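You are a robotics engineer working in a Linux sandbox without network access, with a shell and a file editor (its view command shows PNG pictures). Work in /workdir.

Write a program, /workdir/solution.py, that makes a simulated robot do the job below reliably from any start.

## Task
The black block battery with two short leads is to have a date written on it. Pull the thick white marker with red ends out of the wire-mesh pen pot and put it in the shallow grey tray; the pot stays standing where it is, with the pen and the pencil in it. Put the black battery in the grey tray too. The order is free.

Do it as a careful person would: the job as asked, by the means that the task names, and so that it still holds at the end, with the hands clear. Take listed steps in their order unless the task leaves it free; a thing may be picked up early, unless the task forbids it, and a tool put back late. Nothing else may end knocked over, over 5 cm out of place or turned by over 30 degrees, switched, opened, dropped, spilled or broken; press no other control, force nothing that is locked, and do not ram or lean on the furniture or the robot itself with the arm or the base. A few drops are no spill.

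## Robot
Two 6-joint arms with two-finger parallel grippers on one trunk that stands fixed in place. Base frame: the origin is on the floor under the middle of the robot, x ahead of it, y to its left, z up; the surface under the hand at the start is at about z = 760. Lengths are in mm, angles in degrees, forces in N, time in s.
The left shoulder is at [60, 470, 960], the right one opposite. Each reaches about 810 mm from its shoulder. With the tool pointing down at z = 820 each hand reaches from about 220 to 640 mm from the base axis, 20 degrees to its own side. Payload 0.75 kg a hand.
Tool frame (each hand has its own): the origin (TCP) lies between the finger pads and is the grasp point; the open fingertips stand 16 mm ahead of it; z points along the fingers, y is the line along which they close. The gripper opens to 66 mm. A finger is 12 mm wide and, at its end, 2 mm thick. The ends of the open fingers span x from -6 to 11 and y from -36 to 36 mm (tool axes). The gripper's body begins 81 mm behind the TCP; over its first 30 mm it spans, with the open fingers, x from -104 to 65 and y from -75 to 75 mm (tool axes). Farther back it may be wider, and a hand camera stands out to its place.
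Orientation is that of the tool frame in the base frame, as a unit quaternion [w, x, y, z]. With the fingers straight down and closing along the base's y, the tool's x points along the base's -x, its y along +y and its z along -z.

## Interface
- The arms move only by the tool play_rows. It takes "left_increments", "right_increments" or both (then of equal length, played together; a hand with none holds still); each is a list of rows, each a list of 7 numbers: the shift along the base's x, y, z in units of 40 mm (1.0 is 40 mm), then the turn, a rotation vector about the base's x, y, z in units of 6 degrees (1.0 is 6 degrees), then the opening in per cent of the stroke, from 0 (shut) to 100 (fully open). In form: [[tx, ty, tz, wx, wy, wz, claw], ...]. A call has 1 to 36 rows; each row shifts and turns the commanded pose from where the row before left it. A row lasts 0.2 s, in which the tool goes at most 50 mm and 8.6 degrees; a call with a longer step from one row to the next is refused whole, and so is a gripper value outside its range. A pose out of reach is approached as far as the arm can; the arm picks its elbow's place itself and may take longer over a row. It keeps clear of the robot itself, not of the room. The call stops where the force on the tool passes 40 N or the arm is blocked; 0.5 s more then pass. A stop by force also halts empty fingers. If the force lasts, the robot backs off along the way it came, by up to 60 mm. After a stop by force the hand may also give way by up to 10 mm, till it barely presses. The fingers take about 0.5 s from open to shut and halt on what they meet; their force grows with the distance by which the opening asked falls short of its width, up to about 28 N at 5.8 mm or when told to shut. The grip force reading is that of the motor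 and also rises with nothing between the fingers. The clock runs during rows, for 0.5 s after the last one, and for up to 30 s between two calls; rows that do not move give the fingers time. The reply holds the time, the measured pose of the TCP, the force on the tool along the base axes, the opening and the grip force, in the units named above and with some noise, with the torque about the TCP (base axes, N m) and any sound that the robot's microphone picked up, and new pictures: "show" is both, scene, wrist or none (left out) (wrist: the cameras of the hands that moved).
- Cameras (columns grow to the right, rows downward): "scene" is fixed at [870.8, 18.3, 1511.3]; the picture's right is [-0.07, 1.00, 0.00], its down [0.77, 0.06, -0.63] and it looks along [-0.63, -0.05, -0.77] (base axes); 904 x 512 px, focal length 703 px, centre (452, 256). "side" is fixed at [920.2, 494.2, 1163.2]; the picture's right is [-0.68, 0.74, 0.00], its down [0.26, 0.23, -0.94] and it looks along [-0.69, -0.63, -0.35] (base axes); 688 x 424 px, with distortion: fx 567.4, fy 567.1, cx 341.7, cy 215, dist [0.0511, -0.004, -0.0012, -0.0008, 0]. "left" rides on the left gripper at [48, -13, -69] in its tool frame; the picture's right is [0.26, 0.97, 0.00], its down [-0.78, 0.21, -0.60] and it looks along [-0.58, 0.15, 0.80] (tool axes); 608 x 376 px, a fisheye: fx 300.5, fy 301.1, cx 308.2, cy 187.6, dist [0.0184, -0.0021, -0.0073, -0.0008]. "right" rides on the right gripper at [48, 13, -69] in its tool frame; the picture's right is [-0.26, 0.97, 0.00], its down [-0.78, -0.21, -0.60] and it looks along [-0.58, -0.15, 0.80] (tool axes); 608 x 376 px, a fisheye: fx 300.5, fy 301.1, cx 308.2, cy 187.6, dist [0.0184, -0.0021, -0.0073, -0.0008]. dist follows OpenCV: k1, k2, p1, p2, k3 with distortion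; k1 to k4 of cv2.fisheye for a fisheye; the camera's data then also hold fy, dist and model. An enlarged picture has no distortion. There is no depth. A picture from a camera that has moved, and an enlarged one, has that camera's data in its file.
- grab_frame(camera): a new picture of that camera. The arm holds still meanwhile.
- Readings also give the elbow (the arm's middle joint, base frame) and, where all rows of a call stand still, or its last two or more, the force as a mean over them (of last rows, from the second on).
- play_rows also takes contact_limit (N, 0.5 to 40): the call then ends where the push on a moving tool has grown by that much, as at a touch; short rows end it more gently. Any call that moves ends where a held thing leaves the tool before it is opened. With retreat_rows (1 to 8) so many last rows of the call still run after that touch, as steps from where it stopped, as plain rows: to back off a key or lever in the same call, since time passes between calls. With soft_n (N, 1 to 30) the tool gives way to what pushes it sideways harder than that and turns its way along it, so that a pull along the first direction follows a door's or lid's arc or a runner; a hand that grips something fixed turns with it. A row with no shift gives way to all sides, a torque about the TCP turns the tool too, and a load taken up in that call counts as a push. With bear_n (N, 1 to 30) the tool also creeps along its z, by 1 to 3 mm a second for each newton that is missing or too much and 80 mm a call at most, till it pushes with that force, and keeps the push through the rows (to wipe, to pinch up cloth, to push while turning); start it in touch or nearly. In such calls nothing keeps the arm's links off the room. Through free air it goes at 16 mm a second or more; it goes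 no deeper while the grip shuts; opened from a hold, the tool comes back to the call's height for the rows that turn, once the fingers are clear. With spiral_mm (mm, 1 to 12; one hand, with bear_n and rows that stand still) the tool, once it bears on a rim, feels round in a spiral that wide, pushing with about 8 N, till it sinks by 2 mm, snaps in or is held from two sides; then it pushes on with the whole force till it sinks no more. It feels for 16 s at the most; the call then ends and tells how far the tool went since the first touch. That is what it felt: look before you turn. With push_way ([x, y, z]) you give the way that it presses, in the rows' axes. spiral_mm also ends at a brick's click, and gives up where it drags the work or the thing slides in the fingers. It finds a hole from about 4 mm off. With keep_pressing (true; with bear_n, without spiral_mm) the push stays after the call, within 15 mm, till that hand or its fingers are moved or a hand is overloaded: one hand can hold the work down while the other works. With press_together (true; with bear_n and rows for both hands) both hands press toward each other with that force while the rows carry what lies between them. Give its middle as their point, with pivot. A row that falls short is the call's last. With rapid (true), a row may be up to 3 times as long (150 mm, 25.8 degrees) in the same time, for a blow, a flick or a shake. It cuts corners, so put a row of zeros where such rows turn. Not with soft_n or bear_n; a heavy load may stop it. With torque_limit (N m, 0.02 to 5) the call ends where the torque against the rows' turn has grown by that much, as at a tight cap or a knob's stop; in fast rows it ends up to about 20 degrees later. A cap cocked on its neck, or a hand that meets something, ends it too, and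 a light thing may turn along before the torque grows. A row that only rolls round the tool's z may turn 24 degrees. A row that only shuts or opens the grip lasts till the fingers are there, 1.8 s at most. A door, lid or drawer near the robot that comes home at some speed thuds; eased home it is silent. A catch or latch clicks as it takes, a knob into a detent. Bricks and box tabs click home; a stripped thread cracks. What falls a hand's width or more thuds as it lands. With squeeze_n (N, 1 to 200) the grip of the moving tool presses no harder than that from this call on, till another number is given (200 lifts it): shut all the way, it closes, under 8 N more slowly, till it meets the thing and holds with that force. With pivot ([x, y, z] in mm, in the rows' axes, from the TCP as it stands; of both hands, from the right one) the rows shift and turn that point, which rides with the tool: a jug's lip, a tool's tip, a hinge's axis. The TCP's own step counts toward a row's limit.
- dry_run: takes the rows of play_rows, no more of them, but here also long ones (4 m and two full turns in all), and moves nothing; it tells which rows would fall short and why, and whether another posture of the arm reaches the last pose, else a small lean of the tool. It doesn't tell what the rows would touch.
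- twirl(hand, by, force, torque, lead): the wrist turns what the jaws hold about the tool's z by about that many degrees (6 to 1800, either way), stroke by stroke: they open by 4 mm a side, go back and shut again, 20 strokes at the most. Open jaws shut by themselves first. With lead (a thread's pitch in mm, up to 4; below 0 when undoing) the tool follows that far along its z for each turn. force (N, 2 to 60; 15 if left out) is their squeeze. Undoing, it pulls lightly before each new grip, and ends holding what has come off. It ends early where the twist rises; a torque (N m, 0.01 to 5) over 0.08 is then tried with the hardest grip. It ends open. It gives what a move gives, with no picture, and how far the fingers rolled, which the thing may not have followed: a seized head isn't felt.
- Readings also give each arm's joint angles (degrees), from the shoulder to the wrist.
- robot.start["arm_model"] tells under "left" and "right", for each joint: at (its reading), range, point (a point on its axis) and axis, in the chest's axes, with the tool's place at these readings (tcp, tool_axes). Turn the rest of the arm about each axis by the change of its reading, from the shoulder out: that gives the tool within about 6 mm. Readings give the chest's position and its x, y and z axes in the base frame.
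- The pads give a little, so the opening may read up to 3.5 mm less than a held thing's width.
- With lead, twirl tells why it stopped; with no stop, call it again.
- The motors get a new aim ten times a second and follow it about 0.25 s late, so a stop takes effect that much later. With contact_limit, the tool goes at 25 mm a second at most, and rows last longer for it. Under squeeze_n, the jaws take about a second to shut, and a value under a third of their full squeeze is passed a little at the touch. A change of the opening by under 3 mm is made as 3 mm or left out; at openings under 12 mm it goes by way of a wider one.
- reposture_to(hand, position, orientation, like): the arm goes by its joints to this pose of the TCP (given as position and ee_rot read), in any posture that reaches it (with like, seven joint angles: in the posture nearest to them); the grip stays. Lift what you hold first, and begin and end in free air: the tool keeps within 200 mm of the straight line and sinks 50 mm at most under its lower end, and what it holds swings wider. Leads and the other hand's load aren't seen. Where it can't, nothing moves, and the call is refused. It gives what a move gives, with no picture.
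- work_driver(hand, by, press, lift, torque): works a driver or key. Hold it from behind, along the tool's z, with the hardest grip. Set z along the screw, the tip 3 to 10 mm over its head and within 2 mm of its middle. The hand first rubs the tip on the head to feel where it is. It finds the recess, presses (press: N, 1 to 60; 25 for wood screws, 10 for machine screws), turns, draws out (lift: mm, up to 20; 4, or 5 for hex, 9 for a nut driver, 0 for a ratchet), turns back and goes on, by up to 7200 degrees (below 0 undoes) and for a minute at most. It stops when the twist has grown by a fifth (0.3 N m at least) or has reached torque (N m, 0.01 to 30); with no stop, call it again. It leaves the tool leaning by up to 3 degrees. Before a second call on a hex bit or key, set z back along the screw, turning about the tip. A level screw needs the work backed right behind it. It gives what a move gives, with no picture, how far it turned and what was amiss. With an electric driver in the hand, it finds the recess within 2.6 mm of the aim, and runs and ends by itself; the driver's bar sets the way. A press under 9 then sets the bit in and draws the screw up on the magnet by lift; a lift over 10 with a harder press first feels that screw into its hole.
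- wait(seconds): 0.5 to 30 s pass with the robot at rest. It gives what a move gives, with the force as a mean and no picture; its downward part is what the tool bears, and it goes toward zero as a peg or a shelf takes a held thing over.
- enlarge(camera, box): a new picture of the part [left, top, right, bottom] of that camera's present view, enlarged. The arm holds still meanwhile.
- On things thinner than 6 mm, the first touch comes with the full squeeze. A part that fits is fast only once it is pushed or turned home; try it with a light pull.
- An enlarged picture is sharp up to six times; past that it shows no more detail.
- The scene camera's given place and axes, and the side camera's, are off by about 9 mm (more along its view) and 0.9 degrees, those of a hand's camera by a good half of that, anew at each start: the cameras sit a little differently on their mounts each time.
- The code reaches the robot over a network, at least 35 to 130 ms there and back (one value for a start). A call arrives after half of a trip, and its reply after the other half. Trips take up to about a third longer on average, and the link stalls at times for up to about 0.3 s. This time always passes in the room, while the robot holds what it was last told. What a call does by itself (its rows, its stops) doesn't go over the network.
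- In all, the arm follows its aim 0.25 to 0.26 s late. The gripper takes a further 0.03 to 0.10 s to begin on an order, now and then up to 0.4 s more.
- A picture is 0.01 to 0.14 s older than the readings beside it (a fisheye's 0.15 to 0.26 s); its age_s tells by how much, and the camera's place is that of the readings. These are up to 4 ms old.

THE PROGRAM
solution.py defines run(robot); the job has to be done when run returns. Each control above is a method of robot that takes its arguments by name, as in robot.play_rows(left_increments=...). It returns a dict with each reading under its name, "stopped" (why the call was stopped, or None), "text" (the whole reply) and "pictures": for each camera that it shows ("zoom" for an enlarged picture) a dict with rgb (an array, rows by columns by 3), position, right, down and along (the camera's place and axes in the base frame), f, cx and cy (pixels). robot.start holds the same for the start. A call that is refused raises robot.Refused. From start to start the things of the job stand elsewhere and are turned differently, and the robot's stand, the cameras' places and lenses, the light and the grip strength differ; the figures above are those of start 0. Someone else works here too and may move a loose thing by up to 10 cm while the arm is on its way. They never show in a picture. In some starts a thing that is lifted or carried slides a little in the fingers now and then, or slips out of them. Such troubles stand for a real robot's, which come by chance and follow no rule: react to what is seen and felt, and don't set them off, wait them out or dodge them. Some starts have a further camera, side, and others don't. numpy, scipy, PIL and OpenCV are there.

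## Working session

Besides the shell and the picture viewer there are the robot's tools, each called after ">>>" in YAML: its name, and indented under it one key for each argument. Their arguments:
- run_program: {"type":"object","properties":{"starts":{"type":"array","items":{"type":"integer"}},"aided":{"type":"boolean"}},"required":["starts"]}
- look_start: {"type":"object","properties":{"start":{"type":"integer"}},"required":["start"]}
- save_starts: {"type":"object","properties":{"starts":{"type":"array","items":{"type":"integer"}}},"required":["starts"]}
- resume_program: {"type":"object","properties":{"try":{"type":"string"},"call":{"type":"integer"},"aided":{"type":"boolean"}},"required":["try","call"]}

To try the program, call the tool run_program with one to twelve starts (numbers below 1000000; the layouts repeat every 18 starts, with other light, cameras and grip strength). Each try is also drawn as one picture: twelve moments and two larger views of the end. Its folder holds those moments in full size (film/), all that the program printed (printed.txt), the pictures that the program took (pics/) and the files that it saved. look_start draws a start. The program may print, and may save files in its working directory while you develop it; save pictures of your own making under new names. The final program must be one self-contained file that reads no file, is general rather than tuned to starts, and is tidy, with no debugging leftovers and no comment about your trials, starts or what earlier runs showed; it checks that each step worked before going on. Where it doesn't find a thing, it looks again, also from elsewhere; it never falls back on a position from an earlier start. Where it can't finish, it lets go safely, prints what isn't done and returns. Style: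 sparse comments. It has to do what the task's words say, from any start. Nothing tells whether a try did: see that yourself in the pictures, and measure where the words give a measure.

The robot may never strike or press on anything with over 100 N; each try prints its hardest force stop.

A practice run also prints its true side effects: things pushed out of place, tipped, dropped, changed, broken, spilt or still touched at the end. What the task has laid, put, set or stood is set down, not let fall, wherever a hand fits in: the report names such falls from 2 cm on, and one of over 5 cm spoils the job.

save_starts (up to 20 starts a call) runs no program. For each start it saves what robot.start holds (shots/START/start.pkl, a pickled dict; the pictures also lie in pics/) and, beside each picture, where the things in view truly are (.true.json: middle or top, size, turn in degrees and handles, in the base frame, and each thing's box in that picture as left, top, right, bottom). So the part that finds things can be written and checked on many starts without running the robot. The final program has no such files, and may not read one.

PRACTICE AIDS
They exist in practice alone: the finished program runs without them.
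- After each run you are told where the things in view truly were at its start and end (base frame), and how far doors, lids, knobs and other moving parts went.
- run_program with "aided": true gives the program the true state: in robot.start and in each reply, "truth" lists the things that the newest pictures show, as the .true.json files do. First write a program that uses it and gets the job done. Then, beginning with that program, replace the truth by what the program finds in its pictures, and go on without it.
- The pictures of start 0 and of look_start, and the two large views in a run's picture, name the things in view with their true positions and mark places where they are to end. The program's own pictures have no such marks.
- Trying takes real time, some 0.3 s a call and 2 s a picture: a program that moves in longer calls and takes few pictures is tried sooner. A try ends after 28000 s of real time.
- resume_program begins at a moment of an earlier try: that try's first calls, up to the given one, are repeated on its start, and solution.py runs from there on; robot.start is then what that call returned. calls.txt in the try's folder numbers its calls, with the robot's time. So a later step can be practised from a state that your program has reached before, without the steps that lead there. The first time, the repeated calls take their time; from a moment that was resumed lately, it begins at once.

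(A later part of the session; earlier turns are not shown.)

```bash
cd /workdir && wc -l src/*.py && cat src/a_view.py src/b_fit.py
```

```text
  160 src/a_view.py
   64 src/b_fit.py
  267 src/c_find.py
  235 src/d_arm.py
  170 src/e_plan.py
  308 src/f_job.py
 1204 total
"""Put the marker from the pen pot and the black battery into the grey tray."""
from dataclasses import dataclass, replace
from functools import cached_property
from itertools import product

import cv2
import numpy as np
from numpy.linalg import inv, norm
from scipy import ndimage
from scipy.linalg import block_diag
from scipy.spatial.transform import Rotation

TABLE = 760.0
AHEAD, LEFT, UP = np.eye(3)


def unit(v):
    return v / (norm(v, axis=-1, keepdims=True) + 1e-12)


def heading(degrees):
    a = np.radians(degrees)
    return np.stack([np.cos(a), np.sin(a), np.zeros_like(a)], -1)


def turn(axis, degrees):
    return Rotation.from_rotvec(np.radians(degrees)[..., None] * axis).as_matrix()


def pose(centre=(0, 0, 0), axes=np.eye(3)):
    centre, axes = np.asarray(centre, float), np.asarray(axes, float)
    matrix = np.zeros(np.broadcast_shapes(centre.shape[:-1], axes.shape[:-2]) + (4, 4))
    matrix[..., :3, :3], matrix[..., :3, 3], matrix[..., 3, 3] = axes, centre, 1
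    return matrix


def apply(poses, points):
    return points @ np.swapaxes(poses[..., :3, :3], -1, -2) + poses[..., None, :3, 3]


def grid(*ranges):
    return np.array(list(product(*ranges)), float)


def block(length, width, height, rounding=0.0):
    arc = heading(np.arange(0, 91, 30) if rounding else np.zeros(1)) * rounding
    quarter = arc + [length / 2 - rounding, width / 2 - rounding, height / 2]
    return np.concatenate([quarter * signs for signs in product((-1, 1), repeat=3)])


def cylinder(radius, low, high):
    ring = heading(np.arange(0, 360, 12)) * radius
    return np.concatenate([ring + low * UP, ring + high * UP])


class View:
    """A picture with its camera; colours are taken relative to the table's white."""

    def __init__(self, picture, white=None, shift=0.0):
        self.picture = picture
        self.eye = np.array(picture["position"], float) + shift
        self.axes = np.array([picture[k] for k in ("right", "down", "along")], float)
        self.focal = np.array([picture["f"], picture.get("fy", picture["f"])])
        self.middle = np.array([picture["cx"], picture["cy"]]) - 0.5
        self.fisheye = picture.get("model") == "fisheye"
        rgb = cv2.GaussianBlur(picture["rgb"].astype(np.float32), (0, 0), 0.7)
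        self.size = np.array(rgb.shape[1::-1])
        self.free = np.ones(rgb.shape[:2], bool)
        self.white = self.table_white(rgb) if white is None else white
        self.tone = rgb / self.white + np.float32(0.01)

    def table_white(self, rgb):
        spots = grid(range(200, 800, 10), range(-800, 800, 10), [TABLE])
        pixels = self.project(spots)
        pixels = pixels[self.shows(pixels)].astype(int)
        colours = rgb[pixels[:, 1], pixels[:, 0]] if len(pixels) > 300 else rgb[::4, ::4].reshape(-1, 3)
        level = colours.sum(1)
        top = np.percentile(level, 90)
        return np.median(colours[(level >= 0.8 * top) & (level <= top)], 0) + 1

    def project(self, points):
        c = (points - self.eye) @ self.axes.T
        k = self.picture.get("dist")
        if self.fisheye:
            r = np.hypot(c[..., :1], c[..., 1:2]) + 1e-9
            angle = np.arctan2(r, c[..., 2:])
            flat = c[..., :2] / r * angle * np.polyval([*k[3::-1], 1], np.minimum(angle, 1.3) ** 2)
        else:
            flat = c[..., :2] / np.maximum(c[..., 2:], 1e-3)
            if k is not None:
                r2 = np.minimum((flat ** 2).sum(-1, keepdims=True), 1.5)
                flat = flat * np.polyval([k[4], k[1], k[0], 1], r2)
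        return flat * self.focal + self.middle

    def ray(self, pixel):
        aim = np.array(pixel, float)
        for _ in range(8):
            flat = (aim - self.middle) / self.focal
            r = np.hypot(*flat)
            local = [*(flat * np.sinc(r / np.pi)), np.cos(r)] if self.fisheye else [*flat, 1]
            ray = unit(local @ self.axes)
            aim += pixel - self.project(self.eye + 100 * ray)
        return ray

    def at_height(self, pixel, z):
        ray = self.ray(pixel)
        return self.eye + ray * (z - self.eye[2]) / min(ray[2], -1e-3)

    def shows(self, pixels, border=1):
        inside = np.clip(pixels, border, self.size - 1 - border)
        return (inside == pixels).all(-1) & self.free[inside[..., 1].astype(int), inside[..., 0].astype(int)]

    def area(self, corners):
        """The pixels that a convex body covers."""
        rim = self.project(outline(self, corners)[0] @ corners).clip(-5000, 5000)
        return cv2.fillPoly(np.zeros(self.free.shape, np.uint8), [rim.round().astype(np.int32)], 1) > 0

    def scale(self, point):
        """Pixels to the millimetre at a point."""
        d = point - self.eye
        return self.focal[0] / max(norm(d) if self.fisheye else d @ self.axes[2], 1.0)

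    def read(self, image, pixels):
        return ndimage.map_coordinates(image, [pixels[..., 1], pixels[..., 0]], np.float32, order=1, mode="nearest")

    def sample(self, image, points):
        pixels = self.project(points)
        return self.read(image, pixels) * self.shows(pixels)

    @cached_property
    def level(self):
        return self.tone.mean(2)

    @cached_property
    def dark(self):
        return -np.sqrt(self.level)

    @cached_property
    def bluish(self):
        soft = cv2.GaussianBlur(self.tone, (0, 0), 1.5)
        return np.log(soft[..., 2] / soft[..., 0])

    @cached_property
    def red(self):
        r, g, b = np.moveaxis(self.tone, 2, 0)
        return (r - np.maximum(g, b)) / (r + 0.05)

    @cached_property
    def red_light(self):
        return self.red * (self.tone[..., 0] + 0.05)

    @cached_property
    def yellow(self):
        r, g, b = np.moveaxis(self.tone, 2, 0)
        return (np.minimum(r, g) - b) / (g + 0.1)

    @cached_property
    def blue(self):
        r, g, b = np.moveaxis(self.tone, 2, 0)
        return (b - np.maximum(r, g)) / (b + 0.1)


def outline(view, corners, count=64):
    """Weights that turn a convex body's corners into points along its outline, in order."""
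    rays = unit(corners - view.eye)
    ahead = unit(rays.mean(0))
    across = unit(np.cross(view.axes[1], ahead))
    flat = rays @ np.array([across, np.cross(ahead, across)]).T / (rays @ ahead).clip(0.05)[:, None]
    ring = cv2.convexHull(np.float32(flat * 1000), returnPoints=False)[:, 0]
    ring = np.append(ring, ring[0])
    run = np.append(0, np.cumsum(norm(np.diff(flat[ring], axis=0), axis=1)))
    along = np.interp((np.arange(count) + 0.5) / count * run[-1], run, np.arange(len(ring)))
    edge, part = along.astype(int), along[:, None] % 1
    pick = np.eye(len(corners))
    start, end = pick[ring[edge]], pick[ring[edge + 1]]
    return start + part * (end - start), end - start


def find_edges(view, image, points, tangents, reach):
    """Where the image drops most steeply along the outward normal of each point."""
    pixels = view.project(points)
    tangents = unit(view.project(points + 0.01 * tangents) - pixels)
    normals = np.stack([tangents[:, 1], -tangents[:, 0]], 1)
    steps = np.linspace(-reach, reach, 2 * int(np.clip(4 * reach, 8, 40)) + 1)
    line = pixels[:, None] + steps[:, None] * normals[:, None]
    span = max(1.5, reach / 12, 0.7 * view.scale(points.mean(0))) * normals[:, None]
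    drop = sum(view.read(image, line + k * tangents[:, None] - span)
               - view.read(image, line + k * tangents[:, None] + span) for k in (-1, 0, 1)) / 3
    drop *= view.shows(line, 3)
    best = (drop * (1 - 0.3 * (steps / reach) ** 2)).argmax(1)
    strength = drop[np.arange(len(best)), best] * (np.abs(steps[best]) < reach)
    return pixels + steps[best, None] * normals, normals, strength


def fit(view, image, parts, spread, reach, contrast, least_seen=1.0):
    """Fit the outlines of parts(change) to the image's edges.

    Gives the change and, for each part, the share of its visible outline that lies on an edge.
    """
    spread = np.array(spread, float)
    step = np.zeros(len(spread))
    scale = view.scale(np.concatenate(parts(step)).mean(0))
    tight = max(2.0, 0.8 * scale)
    for span in np.geomspace(max(reach * scale, 1.5 * tight), 1.5 * tight, 6):
        bodies = parts(step * spread)
        mix, tangent = (block_diag(*m) for m in zip(*(outline(view, body) for body in bodies)))
        corners = np.concatenate(bodies)
        found, normals, strength = find_edges(view, image, mix @ corners, tangent @ corners, span)
        trust = np.clip(strength / contrast, 0, 1) ** 2

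        def misfit(at):
            return ((view.project(mix @ np.concatenate(parts(at * spread))) - found) * normals).sum(1)

        miss = misfit(step)
        slope = np.stack([misfit(step + 1e-3 * d) - miss for d in np.eye(len(step))], 1) / 1e-3
        change = np.zeros(len(step))
        for width in (span, span / 2, span / 4, span / 4):
            weight = trust / (1 + ((miss + slope @ change) / width) ** 2) ** 2 / (span / 2) ** 2
            normal = slope.T @ (slope * weight[:, None]) + np.eye(len(step))
            change = -np.linalg.solve(normal, slope.T @ (miss * weight) + step)
        step += change
    met = (trust * (np.abs(misfit(step)) < max(1.2, 0.7 * scale))).reshape(len(bodies), -1).mean(1)
    seen = view.shows(view.project(mix @ corners), 3).reshape(len(bodies), -1).mean(1)
    return step * spread, np.minimum(met / np.maximum(seen, least_seen), 1)
```

```bash
cd /workdir && cat src/c_find.py
```

```text
def rod(radius, start, end):
    return cylinder(radius, start, end)[:, [2, 0, 1]]


@dataclass(frozen=True, eq=False)
class Kind:
    """A thing's size (x is its long axis), and the convex parts that stand out in a View's channels by these contrasts."""
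    name: str
    size: tuple
    parts: list
    contrasts: dict
    sure: float


BATTERY = Kind("battery", (42, 20.5, 20), [block(42, 20.5, 20)], {"dark": 0.12}, 0.72)
CAP = np.concatenate([rod(7, -67.5, -63), rod(9, -63, -20.5)])
MARKER = Kind("marker", (135, 17, 17), [CAP, rod(8.35, 60, 67.5)], {"red": 0.15, "red_light": 0.08}, 0.45)
PLUG = replace(MARKER, parts=MARKER.parts[1:])
TRAY = Kind("tray", (200, 150, 25), [block(200, 150, 25, 12)], {"dark": 0.06}, 0.5)
POT = Kind("pot", (80, 80, 98), [cylinder(39.5, -49, 49)], {"dark": 0.05}, 0.55)
TRAY_FLOOR = (97, 72)
FLOOR = TABLE + 4
POT_RIM = TABLE + POT.size[2]
POT_ROOM = 29


@dataclass(frozen=True, eq=False)
class Thing:
    kind: Kind
    pose: np.ndarray
    score: float = 0.0

    @property
    def centre(self):
        return self.pose[:3, 3]

    @property
    def axis(self):
        return self.pose[:3, 0]

    @property
    def upright(self):
        return abs(self.axis[2]) > 0.6

    def moved(self, shift, swing=(0, 0, 0)):
        axes = Rotation.from_rotvec(swing, degrees=True).as_matrix() @ self.pose[:3, :3]
        return replace(self, pose=pose(self.centre + shift, axes))

    def scored(self, factor):
        return replace(self, score=float(self.score * factor))

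    def corners(self, change):
        moved = self.moved(change[:3], change[3:])
        return [apply(moved.pose, part) for part in self.kind.parts]

    def fitted(self, view, reach, spread=(20, 20, 0.1, 0.1, 0.1, 15), least_seen=1.0):
        thing = self
        for (channel, contrast), span in zip(self.kind.contrasts.items(), (reach, 0)):
            change, support = fit(view, getattr(view, channel), thing.corners, spread, span, contrast, least_seen)
            thing = replace(thing.moved(change[:3], change[3:]), score=float(support.mean()))
        return thing

    def area(self, view, grow=0):
        corners = np.concatenate(self.kind.parts)
        corners = corners + (corners - corners.mean(0)) * 2 * grow / np.ptp(corners, axis=0)
        return view.area(apply(self.pose, corners)) & view.free


def mean(values):
    return values.mean() if values.size else 0.0


def best(things):
    return max(things, key=lambda thing: thing.score, default=None)


def apart(a, b):
    return norm((a - b)[..., :2], axis=-1)


def standing(kind, spot, yaw=0.0):
    return Thing(kind, pose([spot[0], spot[1], TABLE + kind.size[2] / 2], turn(UP, yaw)))


def plug_of(marker):
    return marker.centre + 63.5 * marker.axis


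def levelled(thing):
    """The thing turned the least bit that puts one of its faces flat."""
    normals = np.concatenate([thing.pose[:3, :3].T, -thing.pose[:3, :3].T])
    top = normals[normals[:, 2].argmax()]
    return thing.moved(0, unit(np.cross(top, UP)) * np.degrees(np.arccos(min(top[2], 1))))


CELL = 4
PLAN = grid(range(-100, 900, CELL), range(-1250, 1250, CELL), [0]).reshape(1000 // CELL, -1, 3)
STENCIL = grid(*[range(-140, 141, CELL)] * 2, [0]).reshape(280 // CELL + 1, -1, 3)


def from_above(view, image, z):
    pixels = view.project(PLAN + z * UP).clip(-9, 9999).astype(np.float32)
    return cv2.remap(np.float32(image & view.free), pixels, None, cv2.INTER_LINEAR)


def share(plan, stencil):
    return cv2.filter2D(plan, -1, np.float32(stencil / stencil.sum()), borderType=cv2.BORDER_CONSTANT)


def peaks(score, least, count=3):
    cells = np.argwhere((score == ndimage.maximum_filter(score, 21)) & (score > least))
    return sorted(map(tuple, cells), key=lambda cell: -score[cell])[:count]


def blobs(mask):
    mask = ndimage.binary_opening(mask, np.ones((3, 3)))
    _, _, stats, middles = cv2.connectedComponentsWithStats(mask.astype(np.uint8))
    return zip(middles[1:], stats[1:, cv2.CC_STAT_AREA])


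def spots(view, mask, smallest, largest):
    """Places just over the table, within an arm's reach, of the mask's blobs of this many square millimetres."""
    for middle, area in blobs(mask & view.free):
        spot = view.at_height(middle, TABLE + 10)
        near = spot[0] > -100 and np.hypot(spot[0] - 60, abs(spot[1]) - 470) < 850
        if near and smallest < area / view.scale(spot) ** 2 < largest:
            yield spot


def tray_grey(view):
    return (view.bluish > 0.05) & (view.bluish < 0.3) & (view.level > 0.3) & (view.level < 1.05)


def judged_tray(view, tray, reach=20, **how):
    tray = tray.fitted(view, reach, **how)
    return tray.scored(min(1.0, 2 * mean(tray_grey(view)[tray.area(view, -10)])))


def find_trays(view):
    grey = from_above(view, tray_grey(view), TABLE + 12)
    yaws, scores = np.arange(0.0, 180, 10), []
    for yaw in yaws:
        beyond = (np.abs(STENCIL @ turn(UP, yaw))[..., :2] - (100, 75)).max(-1)
        scores.append(share(grey, beyond < 0) - 0.7 * share(grey, (beyond > 10) & (beyond < 25)))
    yaw = yaws[np.argmax(scores, 0)]
    trays = [judged_tray(view, standing(TRAY, PLAN[cell], yaw[cell] + turned), spread=(20, 20, 8, 0.5, 0.5, 15))
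             for cell in peaks(np.max(scores, 0), 0.3, 2) for turned in (0, 45, 90, 135)]
    return [levelled(tray.moved(view.at_height(view.project(tray.centre), TABLE + 12.5) - tray.centre)) for tray in trays]


def judged_pot(view, pot, reach=12):
    pot = pot.fitted(view, reach)
    upper, level = pot.moved(25 * UP).area(view), view.level[pot.area(view, -4)]
    sticks = sum(min(1.0, (colour[upper] > 0.15).sum() / view.scale(pot.centre) ** 2 / 60)
                 for colour in (view.yellow, view.blue))
    return pot.scored((0.3 + 0.35 * sticks) * min(1.0, 1.5 * mean((level > 0.2) & (level < 0.85))))


def find_pots(view):
    soft = cv2.GaussianBlur(view.level, (0, 0), 1.5)
    grey, bare = (soft > 0.2) & (soft < 0.8) & ~((view.bluish > 0.08) & tray_grey(view)), soft > 0.8
    radius = norm(STENCIL, axis=-1)
    score = sum(share(from_above(view, grey, TABLE + z), radius < 36) for z in (5, 45, 90)) / 3
    score += 0.7 * share(from_above(view, bare, TABLE + 10), (radius > 46) & (radius < 58))
    for colour in (view.yellow, view.blue):
        score += 0.15 * np.minimum(1, 40 * share(from_above(view, colour > 0.15, TABLE + 100), radius < 48))
    return [judged_pot(view, standing(POT, PLAN[cell] + step * unit(PLAN[cell] - view.eye * (1, 1, 0))))
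            for cell in peaks(score, 0.7) for step in (-18, 0, 18)]


def judged_battery(view, battery, reach=5, **how):
    battery = battery.fitted(view, reach, **how)
    black = (view.level < 0.5) & (np.ptp(view.tone, axis=2) < 0.3 * view.level + 0.04)
    body, around = battery.area(view, -2), battery.area(view, 12) & ~battery.area(view, 3)
    alone = mean(view.level[around] > 1.6 * mean(view.level[body]) + 0.05)
    lead = min(1.0, (view.red[around | body] > 0.25).sum() / view.scale(battery.centre) ** 2 / 6)
    return battery.scored(min(1.0, mean(black[body]) / 0.85) ** 2 * np.clip((alone - 0.4) / 0.35, 0, 1)
                          * (0.9 + 0.1 * lead) * (1 - 0.2 * battery.upright))


def battery_at(view, spot, **how):
    flat = [standing(BATTERY, spot, yaw) for yaw in np.arange(0.0, 180, 15)]
    higher = view.at_height(view.project(flat[0].centre), TABLE + BATTERY.size[0] / 2)
    on_end = [Thing(BATTERY, pose(higher, turn(UP, yaw)[:, [2, 0, 1]])) for yaw in np.arange(0.0, 90, 15)]
    guesses = [min(group, key=lambda guess: mean(view.level[guess.area(view)])) for group in (flat, on_end)]
    return max((judged_battery(view, guess, **how) for guess in guesses), key=lambda guess: guess.score - 0.1 * guess.upright)


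def find_batteries(view, **how):
    found = []
    for limit in (0.25, 0.45):
        for spot in spots(view, view.level < limit, 400, 2200):
            if not any(other.score > 0.6 and apart(other.centre, spot) < 15 for other in found):
                found.append(battery_at(view, spot, **how))
    return found


def likeliest_marker(view, feet, ways, odds=1.0):
    """Of the markers that run from these feet along these ways, the one whose red ends the picture shows best."""
    red = cv2.GaussianBlur(view.red.clip(0, 0.6), (0, 0), 3 * view.scale(feet.mean(0)))
    cap, plug, rest = (np.mean([view.sample(red, feet + step * ways) for step in steps], 0)
                       for steps in ((10, 23, 36), (131,), (-14, 60, 85, 112, 147)))
    pick = np.argmax(odds * np.sqrt(cap * plug + 1e-4) * (1 - rest))
    way = ways[pick]
    across = unit(np.cross(UP, way + 1e-3 * AHEAD))
    axes = np.stack([way, unit(np.cross(np.cross(way, across), way)), unit(np.cross(way, across))], 1)
    return Thing(MARKER, pose(feet[pick] + MARKER.size[0] / 2 * way, axes))


def tinted(view, tint, marker, start, end, unseen=1.0):
    """The share of a stretch of the marker's near side that has a tint."""
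    side = unit(np.cross(marker.axis, view.eye - marker.centre))
    flank = grid(np.linspace(start, end, 6), (-4, 0, 4), [7.5]) @ [marker.axis, side, np.cross(side, marker.axis)]
    pixels = view.project(marker.centre + flank)
    pixels = pixels[view.shows(pixels)].round().astype(int)
    return tint[pixels[:, 1], pixels[:, 0]].mean() if len(pixels) else unseen


def judged_marker(view, marker, reach=5, potted=False, **how):
    marker = marker.fitted(view, reach, **how)
    red = (view.red > 0.25) & (view.yellow < 0.2)
    if potted:
        return marker.scored(tinted(view, red, marker, 62, 66, 0))
    white = (view.level > 0.4) & (np.ptp(view.tone, axis=2) < 0.25 * view.level)
    return marker.scored(np.prod([tinted(view, tint, marker, *stretch)
                                  for tint, stretch in ((red, (-60, -26)), (white, (-10, 52)), (red, (62, 66)))]))


def marker_in_pot(view, pot):
    """The marker stands free on the pot's floor, or leans on its rim."""
    places = grid(*[range(-30, 31, 4)] * 2, [0])
    places = places[norm(places, axis=1) <= POT_ROOM]
    rests = POT_ROOM * heading(np.arange(0, 360, 10)) + (POT_RIM - FLOOR) * UP
    ways = np.concatenate([np.tile(UP, (len(places), 1)), unit(rests[:, None] - places).reshape(-1, 3)])
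    feet = np.tile(places, (len(rests) + 1, 1)) + [*pot.centre[:2], FLOOR]
    guess = likeliest_marker(view, feet, ways, np.where(ways[:, 2] == 1, 1.15, 1))
    return judged_marker(view, guess, potted=True, spread=(4, 4, 2, 0.1, 0.1, 0.1))


def lying_marker(view, cap, **how):
    """A marker with its cap about here."""
    ways = np.repeat(heading(np.arange(0, 360, 3)), 3, 0)
    feet = cap - np.tile([16, 23, 30], len(ways) // 3)[:, None] * ways
    return judged_marker(view, likeliest_marker(view, feet, ways), **{"spread": (10, 10, 4, 3, 3, 6), **how})


def find_lying_markers(view, **how):
    return [lying_marker(view, cap, **how) for cap in spots(view, view.red > 0.25, 180, 1300)]


def judged_plug(view, marker, reach=4):
    plug = replace(marker, kind=PLUG).fitted(view, reach, (12, 12, 12, 0.1, 0.1, 0.1), 0.7)
    return replace(plug.scored(tinted(view, view.red > 0.25, plug, 62, 66, 0)), kind=MARKER)


def find_plugs(view, marker):
    """The marker shifted so that its plug lies on one of the red blobs."""
    plug = plug_of(marker)
    found = []
    for middle, area in blobs((view.red > 0.25) & view.free):
        ray = view.ray(middle)
        spot = view.eye + ray * ((plug - view.eye) @ ray)
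        if norm(spot - plug) < 130 and 50 < area / view.scale(spot) ** 2 < 700:
            found.append(judged_plug(view, marker.moved(spot - plug), 6))
    return found
```

```bash
cd /workdir && cat src/d_arm.py src/e_plan.py
```

```text
UPPER_ARM, FOREARM, HAND = 305.8, 300.1, 199.7
STROKE = 66.0
DOWN = np.diag([-1.0, 1.0, -1.0])
PAD = 2.5
FINGER = np.array([(PAD + side * x, y, z) for side in (-1, 1)
                   for x, y, z in ((4.9, 0.3, 16.8), (4.9, 2.1, 16.8), (15, 2.7, -15), (10.5, 18.2, -15))])
KNUCKLE = grid((-28, 32), (4, 32), (-45,))


class Setback(Exception):
    """A step did not work; the table has to be looked at again."""


def hand_boxes(opening):
    """The hand as boxes (lowest and highest corner) in the tool frame, mirrored in y."""
    y = opening / 2
    return np.array([((-5, y, 8), (10, y + 6, 16.5)), ((-10, y, -3), (15, y + 12, 8)), ((-16, y, -20), (21, y + 21, -3)),
                     ((-26, y, -70), (30, y + 30, -20)), ((-21, 0, -99), (21, 76, -70)), ((20, 0, -95), (66, 28, -62)),
                     ((-110, 0, -135), (-20, 28, -85)), ((-35, 0, -230), (33, 42, -88))], float)


def body_box(kind):
    return np.array([(-0.5, 0, -0.5), (0.5, 0.5, 0.5)])[None] * kind.size


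def clearance(poses, boxes, points):
    local = np.float32(apply(inv(poses), points))
    local[..., 1] = np.abs(local[..., 1])
    beyond = (np.maximum(np.maximum(low - local, local - high), 0) for low, high in np.float32(boxes))
    return np.sqrt(np.min([np.einsum("...i,...i", gap, gap).min(-1) for gap in beyond], 0))


def lowest(poses, boxes):
    corners = np.concatenate([grid((low[0], high[0]), (-high[1], high[1]), (low[2], high[2])) for low, high in boxes])
    return apply(poses, corners)[..., 2].min(-1)


def distance_to_line(points, start, end):
    span = (end - start)[..., None, :]
    offset = points - start[..., None, :]
    along = np.clip((offset * span).sum(-1) / ((span ** 2).sum(-1) + 1e-9), 0, 1)
    return norm(offset - along[..., None] * span, axis=-1)


def backed(poses, distance):
    return poses @ pose([0, 0, -distance])


def raised(poses, distance):
    return pose(distance * UP) @ poses


def turn_between(start, end):
    return Rotation.from_matrix(end[..., :3, :3] @ np.swapaxes(start[..., :3, :3], -1, -2)).as_rotvec(degrees=True)


def path(start, goal, shares, vias=(), spin=0):
    """Poses at these shares of the way, which swing the tool's z over and roll about it."""
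    corners = np.array([start[:3, 3], *vias, goal[:3, 3]])
    run = np.append(0, np.cumsum(norm(np.diff(corners, axis=0), axis=1) + 1e-6))
    centres = np.stack([np.interp(shares * run[-1], run, column) for column in corners.T], 1)
    change = start[:3, :3].T @ goal[:3, :3]
    hinge, swing = unit(np.cross(UP, change[:, 2])), np.degrees(np.arccos(np.clip(change[2, 2], -1, 1)))
    rest = turn(hinge, -swing) @ change
    roll = np.degrees(np.arctan2(rest[1, 0], rest[0, 0])) + spin
    return pose(centres, start[:3, :3] @ turn(hinge, shares * swing) @ turn(UP, shares * roll))


class Arm:
    def __init__(self, robot, side):
        self.robot, self.side = robot, side
        self.shoulder = np.add(robot.start["chest position"], robot.start["arm_model"][side]["point"][1])
        self.opening, self.held, self.rise = STROKE, None, 0.0
        self.mount, self.mount_support, self.white = np.zeros(3), 0.0, None
        self.note(robot.start)

    def note(self, reply):
        w, x, y, z = reply[self.side + "_ee_rot"]
        self.pose = pose(reply[self.side + "_position"] + self.rise * UP, Rotation.from_quat([x, y, z, w]).as_matrix())
        self.width = reply[self.side + "_gripper_width"]
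        self.leaning = reply[self.side + "_force"][2] > 11
        self.stopped, self.pictures = reply["stopped"], reply.get("pictures")

    def grounded(self, seen, height):
        """A thing's known height tells how far the hand truly is above its reading."""
        change = np.clip(self.rise + height - seen.centre[2], -25, 25) - self.rise
        self.rise += change
        self.pose = raised(self.pose, change)
        return seen.moved(change * UP)

    def posture(self, poses):
        """The elbow, the wrist, the wrist's three angles and the slack (mm or degrees) to the nearest limit."""
        wrist = backed(poses, HAND)[..., :3, 3]
        span = wrist - self.shoulder
        reach = norm(span, axis=-1)
        rise, bearing = np.degrees([np.arcsin(span[..., 2] / reach), np.arctan2(span[..., 1], span[..., 0])])
        cosine = (UPPER_ARM ** 2 + reach ** 2 - FOREARM ** 2) / (2 * UPPER_ARM * reach)
        upper = rise + np.degrees(np.arccos(cosine.clip(-1, 1)))
        elbow = self.shoulder + UPPER_ARM * (turn(UP, bearing) @ turn(LEFT, -upper))[..., 0]
        fall = np.degrees(np.arccos(unit(wrist - elbow)[..., 2]))
        hand = np.swapaxes(turn(UP, bearing) @ turn(LEFT, fall), -1, -2) @ poses[..., :3, :3]
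        twist, bend, roll = angles = np.degrees([np.arctan2(hand[..., 1, 2], hand[..., 0, 2]),
                                                 np.arccos(hand[..., 2, 2].clip(-1, 1)),
                                                 np.arctan2(hand[..., 2, 1], -hand[..., 2, 0])])
        slack = np.min([600 - reach, reach - 200, 3 * (upper - 9), 2 * (bend - 12), 2 * (125 - bend),
                        150 - np.abs(twist), 172 - np.abs(roll), 130 - np.abs(bearing)], 0)
        return elbow, wrist, angles, slack

    def slack(self, poses):
        return self.posture(poses)[3]

    def gaps(self, poses, obstacles, opening, held=None):
        """The room that the hand, the forearm and a held thing have to each obstacle."""
        elbow, wrist = self.posture(poses)[:2]
        gaps = []
        for points in obstacles:
            gap = np.minimum(clearance(poses, hand_boxes(opening), points),
                             distance_to_line(points, elbow, wrist).min(-1) - 40)
            gaps.append(np.minimum(gap, clearance(poses @ held.pose, body_box(held.kind), points)) if held else gap)
        return np.array(gaps)

    def play(self, poses, rest=1, **options):
        """Go through the poses, by steps from where the hand is measured to be."""
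        poses = np.concatenate([self.pose[None], poses, *[poses[-1:]] * rest])
        claw = np.full((len(poses) - 1, 1), 100 * self.opening / STROKE)
        rows = np.hstack([np.diff(poses[:, :3, 3], axis=0) / 40, turn_between(poses[:-1], poses[1:]) / 6, claw])
        for part in np.array_split(rows, -(-len(rows) // 36)):
            self.note(self.robot.play_rows(**{self.side + "_increments": part.tolist()}, **options))
            trace(self, poses[-1])  # DEBUG
            if self.stopped:
                break
        if self.held and self.width < self.held.kind.size[2] / 2:
            name, self.held = self.held.kind.name, None
            raise Setback(f"the {name} has slipped out of the fingers")

    def move(self, goal, step=20, vias=(), spin=0, **options):
        coarse = path(self.pose, goal, np.linspace(0, 1, 25), vias, spin)
        length = norm(np.diff(coarse[:, :3, 3], axis=0), axis=1).sum()
        angle = norm(turn_between(coarse[:-1], coarse[1:]), axis=1).sum()
        times = np.linspace(0, 1, 2 + int(max(length / step, angle / 5.5)))[1:]
        self.play(path(self.pose, goal, times - np.sin(2 * np.pi * times) / 15, vias, spin), **options)

    def settle(self, goal, within=3.0, tries=3, **how):
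        """Move, and make up for what the soft joints leave short."""
        for _ in range(tries):
            self.move(goal, **how)
            if self.stopped:
                raise Setback(f"the {self.side} arm was stopped on its way")
            there = norm(goal[:3, 3] - self.pose[:3, 3]) < within and norm(turn_between(goal, self.pose)) < within + 1
            if there or self.leaning:
                break
            how = {}
        if norm(goal[:3, 3] - self.pose[:3, 3]) > 35:
            raise Setback(f"the {self.side} arm did not get there")

    def travel(self, goal, obstacles, within=10.0):
        """Go by the shortest way that leaves room; a held thing is kept low."""
        a, b = self.pose[:3, 3], goal[:3, 3]
        ways = [[(a + b) / 2 + offset] for offset in grid(*[range(-160, 161, 80)] * 2, (0, 60))]
        ways += [[[*a[:2], z], [*b[:2], z]] for z in max(a[2], b[2]) + np.array([0, 50, 100, 160, 230])]
        shares = np.linspace(0, 1, 28)
        cheapest, choice = np.inf, None
        for vias, spin in product(ways, (0, -360, 360)):
            poses = path(self.pose, goal, shares, vias, spin)
            _, _, angles, slack = self.posture(poses)
            if np.abs(np.diff(angles)).max() > 60 or slack.min() < min(0, slack[0], slack[-1]) - 2:
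                continue
            cost = norm(np.diff(poses[:, :3, 3], axis=0), axis=1).sum() + bool(self.held) * 3 * (poses[:, 2, 3] - TABLE).mean()
            if cost < cheapest:
                bottom = lowest(poses, hand_boxes(self.opening))
                if self.held:
                    bottom = np.minimum(bottom, lowest(poses @ self.held.pose, body_box(self.held.kind)))
                gaps = np.vstack([self.gaps(poses, obstacles, max(self.opening, self.width), self.held), bottom - TABLE])
                wanted = np.minimum(35, np.minimum(gaps[:, :1] + 250 * shares, gaps[:, -1:] + 250 * (1 - shares)))
                cost += (np.maximum(wanted - gaps, 0).max(1) ** 2).sum()
                if cost < cheapest:
                    cheapest, choice = cost, {"vias": vias, "spin": spin}
        debug("travel", self.side, a.round(), b.round(), round(cheapest, 0), choice and (np.round(choice["vias"]).tolist(), choice["spin"]))  # DEBUG
        if choice:
            self.settle(goal, within, step=28, **choice)
        else:
            self.reposture(goal)

    def reposture(self, goal):
        """Go by the joints, high over the table, where rows cannot turn the wrist round."""
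        self.move(raised(self.pose, max(0, TABLE + 300 - self.pose[2, 3])))
        over = raised(goal, max(0, TABLE + 300 - goal[2, 3]))
        x, y, z, w = Rotation.from_matrix(over[:3, :3]).as_quat().tolist()
        self.note(self.robot.reposture_to(hand=self.side, position=over[:3, 3].tolist(), orientation=[w, x, y, z]))
        self.settle(goal, 10)

    def set_down(self, goal):
        """Lower what is held till it touches; tell whether that was about where it should."""
        self.settle(raised(goal, 26), 5, 2, step=8)
        for _ in range(4):
            before = self.pose[2, 3]
            self.play(self.pose[None], rest=14, bear_n=3, push_way=[0, 0, -1])
            if before - self.pose[2, 3] < 8:
                break
        debug("above", round(self.pose[2, 3] - goal[2, 3], 1))  # DEBUG
        return self.pose[2, 3] - goal[2, 3] < 18

    def release(self, opening):
        self.held, self.opening = None, min(opening, STROKE)
        self.play(raised(self.pose, 8)[None], rest=2)
        back = unit(UP - self.pose[:3, 2])
        self.move(pose(90 * back) @ self.pose, step=15)

    def grip(self, opening):
        self.opening = opening
        self.play(self.pose[None], rest=2)

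    def fingers(self, shape, mount):
        """Both fingers in the base frame, as a camera sees them that sits this far off its given place."""
        return [apply(self.pose, (shape + [0, self.width / 2, 0]) * [1, side, 1] - mount) for side in (-1, 1)]

    def look(self):
        """A view of the hand camera, whose place on the hand is trued up by the fingers in it."""
        self.play(self.pose[None], rest=0, show="wrist")
        picture = self.pictures[self.side]
        view = View(picture, shift=self.rise * UP)
        if self.white is None or view.white.sum() > self.white.sum():
            self.white = view.white
        if self.mount_support < 0.55 and self.width > 40:
            for guess in [np.zeros(3), *grid((-6, 6), (-4, 4), (-6, 6))]:
                change, support = fit(view, view.dark, lambda by: self.fingers(FINGER, guess + by), (6, 6, 6), 6, 0.15)
                if support.mean() > self.mount_support:
                    self.mount, self.mount_support = guess + change, support.mean()
            debug("mount", self.side, self.mount.round(1), round(self.mount_support, 2))  # DEBUG
        view = View(picture, self.white, self.pose[:3, :3] @ self.mount + self.rise * UP)
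        for finger in self.fingers(FINGER, 0) + self.fingers(np.vstack([FINGER[FINGER[:, 2] < 0], KNUCKLE]), 0):
            view.free &= ~ndimage.binary_dilation(view.area(finger), iterations=4)
        return view


GRIP_OPENING = 48.0
SHELF = grid([150, 185], range(-600, 601, 20), [835])


@dataclass(frozen=True)
class Grip:
    """A tool pose on a thing, and the tool's axes that set the thing down level."""
    arm: Arm
    pose: np.ndarray
    level: np.ndarray
    cost: float


def surface(thing):
    """Points that stand for a thing as an obstacle; a pot's reach up round its pens."""
    length, width, height = np.array(thing.kind.size) / 2
    if thing.kind is POT:
        rings = [(40, z) for z in (-45, -20, 5, 30, 49)] + [(42, 75), (42, 100), (44, 126), (22, 126)]
        return thing.centre + np.concatenate([radius * heading(np.arange(0, 360, 15)) + z * UP for radius, z in rings])
    if thing.kind is TRAY:
        top = grid(np.linspace(-length, length, 21), np.linspace(-width, width, 16), [height])
        return apply(thing.pose, top[(np.abs(top[:, :2]) > (length - 1, width - 1)).any(1)])
    return apply(thing.pose, grid(np.linspace(-length, length, int(length / 6) + 1), (-width, width), (-height, height)))


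def in_pot(thing, pot):
    return thing.kind is MARKER and thing.upright and apart(thing.centre, pot.centre) < 45


def obstacles(things, *but):
    return [SHELF] + [surface(thing) for kind, thing in things.items() if kind not in but]


def obstacles_round(thing, things):
    """The pens stand behind a marker that is taken from its own side of the pot."""
    pot = things[POT]
    if not in_pot(thing, pot):
        return obstacles(things, thing.kind)
    points = surface(pot)
    low = points[:, 2] < pot.centre[2] + 50
    behind = (points - pot.centre) @ unit((plug_of(thing) - pot.centre) * (1, 1, 0) + 0.1 * LEFT) < -5
    return obstacles(things, MARKER, POT) + [points[low], points[~low & behind]]


def lack(values, wanted):
    return np.maximum(wanted - values, 0)


def tool_axes(closing, pitch):
    """The fingers close along these lines, and point down but for a pitch about them."""
    pointing = (turn(closing, pitch) @ unit(closing * closing[:, 2:] - UP)[..., None])[..., 0]
    return np.stack([np.cross(closing, pointing), closing, pointing], -1)


def grips_from_above(thing):
    """Tool poses on a thing that lies on its side (or a battery on its end), their levelled axes and costs."""
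    sides = [axis for axis in thing.pose[:3, 1:3].T if abs(axis[2]) < 0.7] if thing.kind is BATTERY else [np.cross(UP, thing.axis)]
    bearings = [np.degrees(np.arctan2(side[1], side[0])) + flip for side in sides for flip in (0, 180)]
    skews = (0, -12, 12, -24, 24) if thing.kind is BATTERY else (0,)
    bearing, skew, roll, pitch, shift = grid(bearings, skews, (0, -8, 8, -16, 16), range(-40, 41, 8), (0, -8, 8)).T
    axes = tool_axes(unit(heading(bearing + skew) + np.tan(np.radians(roll))[:, None] * UP), pitch)
    poses = pose(thing.centre + shift[:, None] * thing.axis, axes) @ pose([-PAD, 0, -9])
    underside = thing.centre[2] - thing.kind.size[2] / 2
    poses[:, 2, 3] += underside + 2.5 - lowest(poses, hand_boxes(GRIP_OPENING)[:1])
    slope = 0 if thing.kind is BATTERY else np.degrees(np.arcsin(thing.axis[2]))
    cost = np.abs([skew, roll, pitch, shift]).T @ (0.9, 1.2, 0.3, 0.8) + lack(32 - np.abs(pitch), 0)
    return poses, turn(unit(np.cross(UP, thing.axis)), slope) @ axes, cost


def grips_from_beside(marker):
    """Tool poses across the top of a standing marker, the axes that lay it flat, foot first, and costs."""
    spin, pitch, depth = grid(range(0, 360, 10), range(-80, 81, 6), (15, 19, 23)).T
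    closing = turn(marker.axis, spin) @ marker.pose[:3, 1]
    axes = tool_axes(closing, pitch)
    slant = np.degrees(np.arccos(-axes[:, :, 2] @ marker.axis))
    poses = pose(marker.centre + (MARKER.size[0] / 2 - depth)[:, None] * marker.axis, axes) @ pose([-PAD, 0, -6])
    up = -unit(axes[:, :, 2] + np.cos(np.radians(slant))[:, None] * marker.axis)
    flat = np.stack([np.broadcast_to(marker.axis, up.shape), np.cross(up, marker.axis), up], 1)
    cost = 40 * np.abs(closing[:, 2]) + 0.3 * np.abs(slant - 66) + 1.5 * (23 - depth)
    usable = (slant > 50) & (slant < 85) & (np.abs(closing[:, 2]) < 0.45)
    return poses[usable], (turn(LEFT, -4) @ flat @ axes)[usable], cost[usable]


def grips(arm, thing, things):
    """The grips that the arm can take, the easiest first."""
    poses, levels, cost = grips_from_beside(thing) if thing.kind is MARKER and thing.upright else grips_from_above(thing)
    lift = 140 if in_pot(thing, things[POT]) else 50
    slack = np.min([arm.slack(stage) for stage in (poses, backed(poses, 110), raised(poses, lift))], 0)
    able = slack > 3
    if not able.any():
        return []
    poses, levels, cost = poses[able], levels[able], cost[able] + 0.8 * lack(slack[able], 25)
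    gaps = np.min([arm.gaps(backed(poses, back), obstacles_round(thing, things), GRIP_OPENING) for back in (0, 40, 80, 120)], 0)
    cost += (0.8 * lack(gaps, 28) + 3 * lack(gaps, 7) + 100 * (gaps < 1)).sum(0)
    return [Grip(arm, poses[i], levels[i], cost[i]) for i in np.argsort(cost)]


def squeezed(thing, tool):
    """The thing in the tool frame, once the pads have lined it up between them."""
    held = Thing(thing.kind, inv(tool) @ thing.pose)
    held = held.moved(0, unit(np.cross(LEFT, held.axis)) * np.degrees(np.arcsin(held.axis[1])))
    return held.moved(-held.centre[1] * LEFT)


def inside(tray, poses, kind):
    """How far the thing at these poses keeps within the tray's walls."""
    corners = apply(inv(tray.pose) @ poses, block(*kind.size))
    return (TRAY_FLOOR - np.abs(corners[..., :2])).min((-1, -2))


def release_opening(kind):
    return kind.size[1] + 14


def rest(arm, held, level, things, places=None):
    """The cost and tool pose of the best way to set the held thing down, in the tray or else at one of the places."""
    tray, kind = things[TRAY], held.kind
    to_tray = places is None
    if to_tray:
        places = apply(tray.pose, grid(range(-70, 71, 14), range(-48, 49, 12), [0]))
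    turns = pose(axes=turn(UP, np.arange(0, 360, 7.5)) @ level)
    turns[:, :2, 3] = -(turns @ held.pose)[:, :2, 3]
    bottom = np.minimum(lowest(turns @ held.pose, body_box(kind)) + 4 * (kind is MARKER), lowest(turns, hand_boxes(kind.size[1])))
    turns[:, 2, 3] = (FLOOR if to_tray else TABLE) - bottom
    poses = (pose(places * (1, 1, 0))[:, None] @ turns).reshape(-1, 4, 4)
    slack = np.minimum(arm.slack(poses), arm.slack(raised(poses, 60)))
    cost = 0.8 * lack(slack, 25) + np.where(slack > 3, 0, np.inf)
    if to_tray:
        margin = inside(tray, poses @ held.pose, kind)
        cost += 1.2 * lack(margin, 26) + np.where(margin > 8, 0, np.inf)
        if kind is BATTERY:
            cost += 0.3 * lack(np.abs((inv(tray.pose) @ poses @ held.pose)[:, 1, 3]), 36)
    around = obstacles(things, kind)
    found = np.inf, None
    for batch in np.array_split(np.argsort(cost), len(cost) // 100 + 1):
        if cost[batch[0]] >= found[0]:
            break
        gaps = arm.gaps(poses[batch], around, release_opening(kind), held)
        total = cost[batch] + (0.8 * lack(gaps, 24) + 3 * lack(gaps, 8) + 100 * (gaps < 1)).sum(0)
        if total.min() < found[0]:
            found = total.min(), poses[batch[total.argmin()]]
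    return found


def table_places(arm, view, things):
    """Bare places on the table that this arm reaches with ease."""
    bare = share(from_above(view, view.level > 0.6, TABLE), norm(STENCIL, axis=-1) < 50) > 0.97
    bare |= apart(PLAN, things[BATTERY].centre) < 8
    places = PLAN[::4, ::4][bare[::4, ::4]]
    return places[apart(places, arm.shoulder) < 570]


def crowding(arm, poses, points, eyes):
    """How much the arm at these poses is in the way of work at the points, and of the cameras' sight of them."""
    elbow, wrist = arm.posture(poses)[:2]
    bracket = apply(poses, [[-85, 0, -110]])[:, 0]
    body = np.stack([(arm.shoulder + elbow) / 2, elbow, (elbow + wrist) / 2, wrist, bracket, poses[:, :3, 3]], 1)
    cost = 3 * lack(apart(body[:, :, None], points).min((1, 2)), 330)
    for weight, eye in zip((3, 1), eyes):
        cost += weight * np.mean([lack(distance_to_line(body, eye, point).min(1), 130) for point in points], 0)
    return cost


def parking(arm, points, eyes):
    bearings = np.sign(arm.shoulder[1]) * np.arange(-30.0, 91, 15)
    spots = pose(arm.shoulder + 250 * heading(bearings) + 70 * UP, turn(UP, bearings) @ DOWN)
    poses = np.concatenate([arm.pose[None], spots])
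    return poses[np.argmin(crowding(arm, poses, points, eyes) + 0.03 * norm(poses[:, :3, 3] - arm.pose[:3, 3], axis=1))]
```

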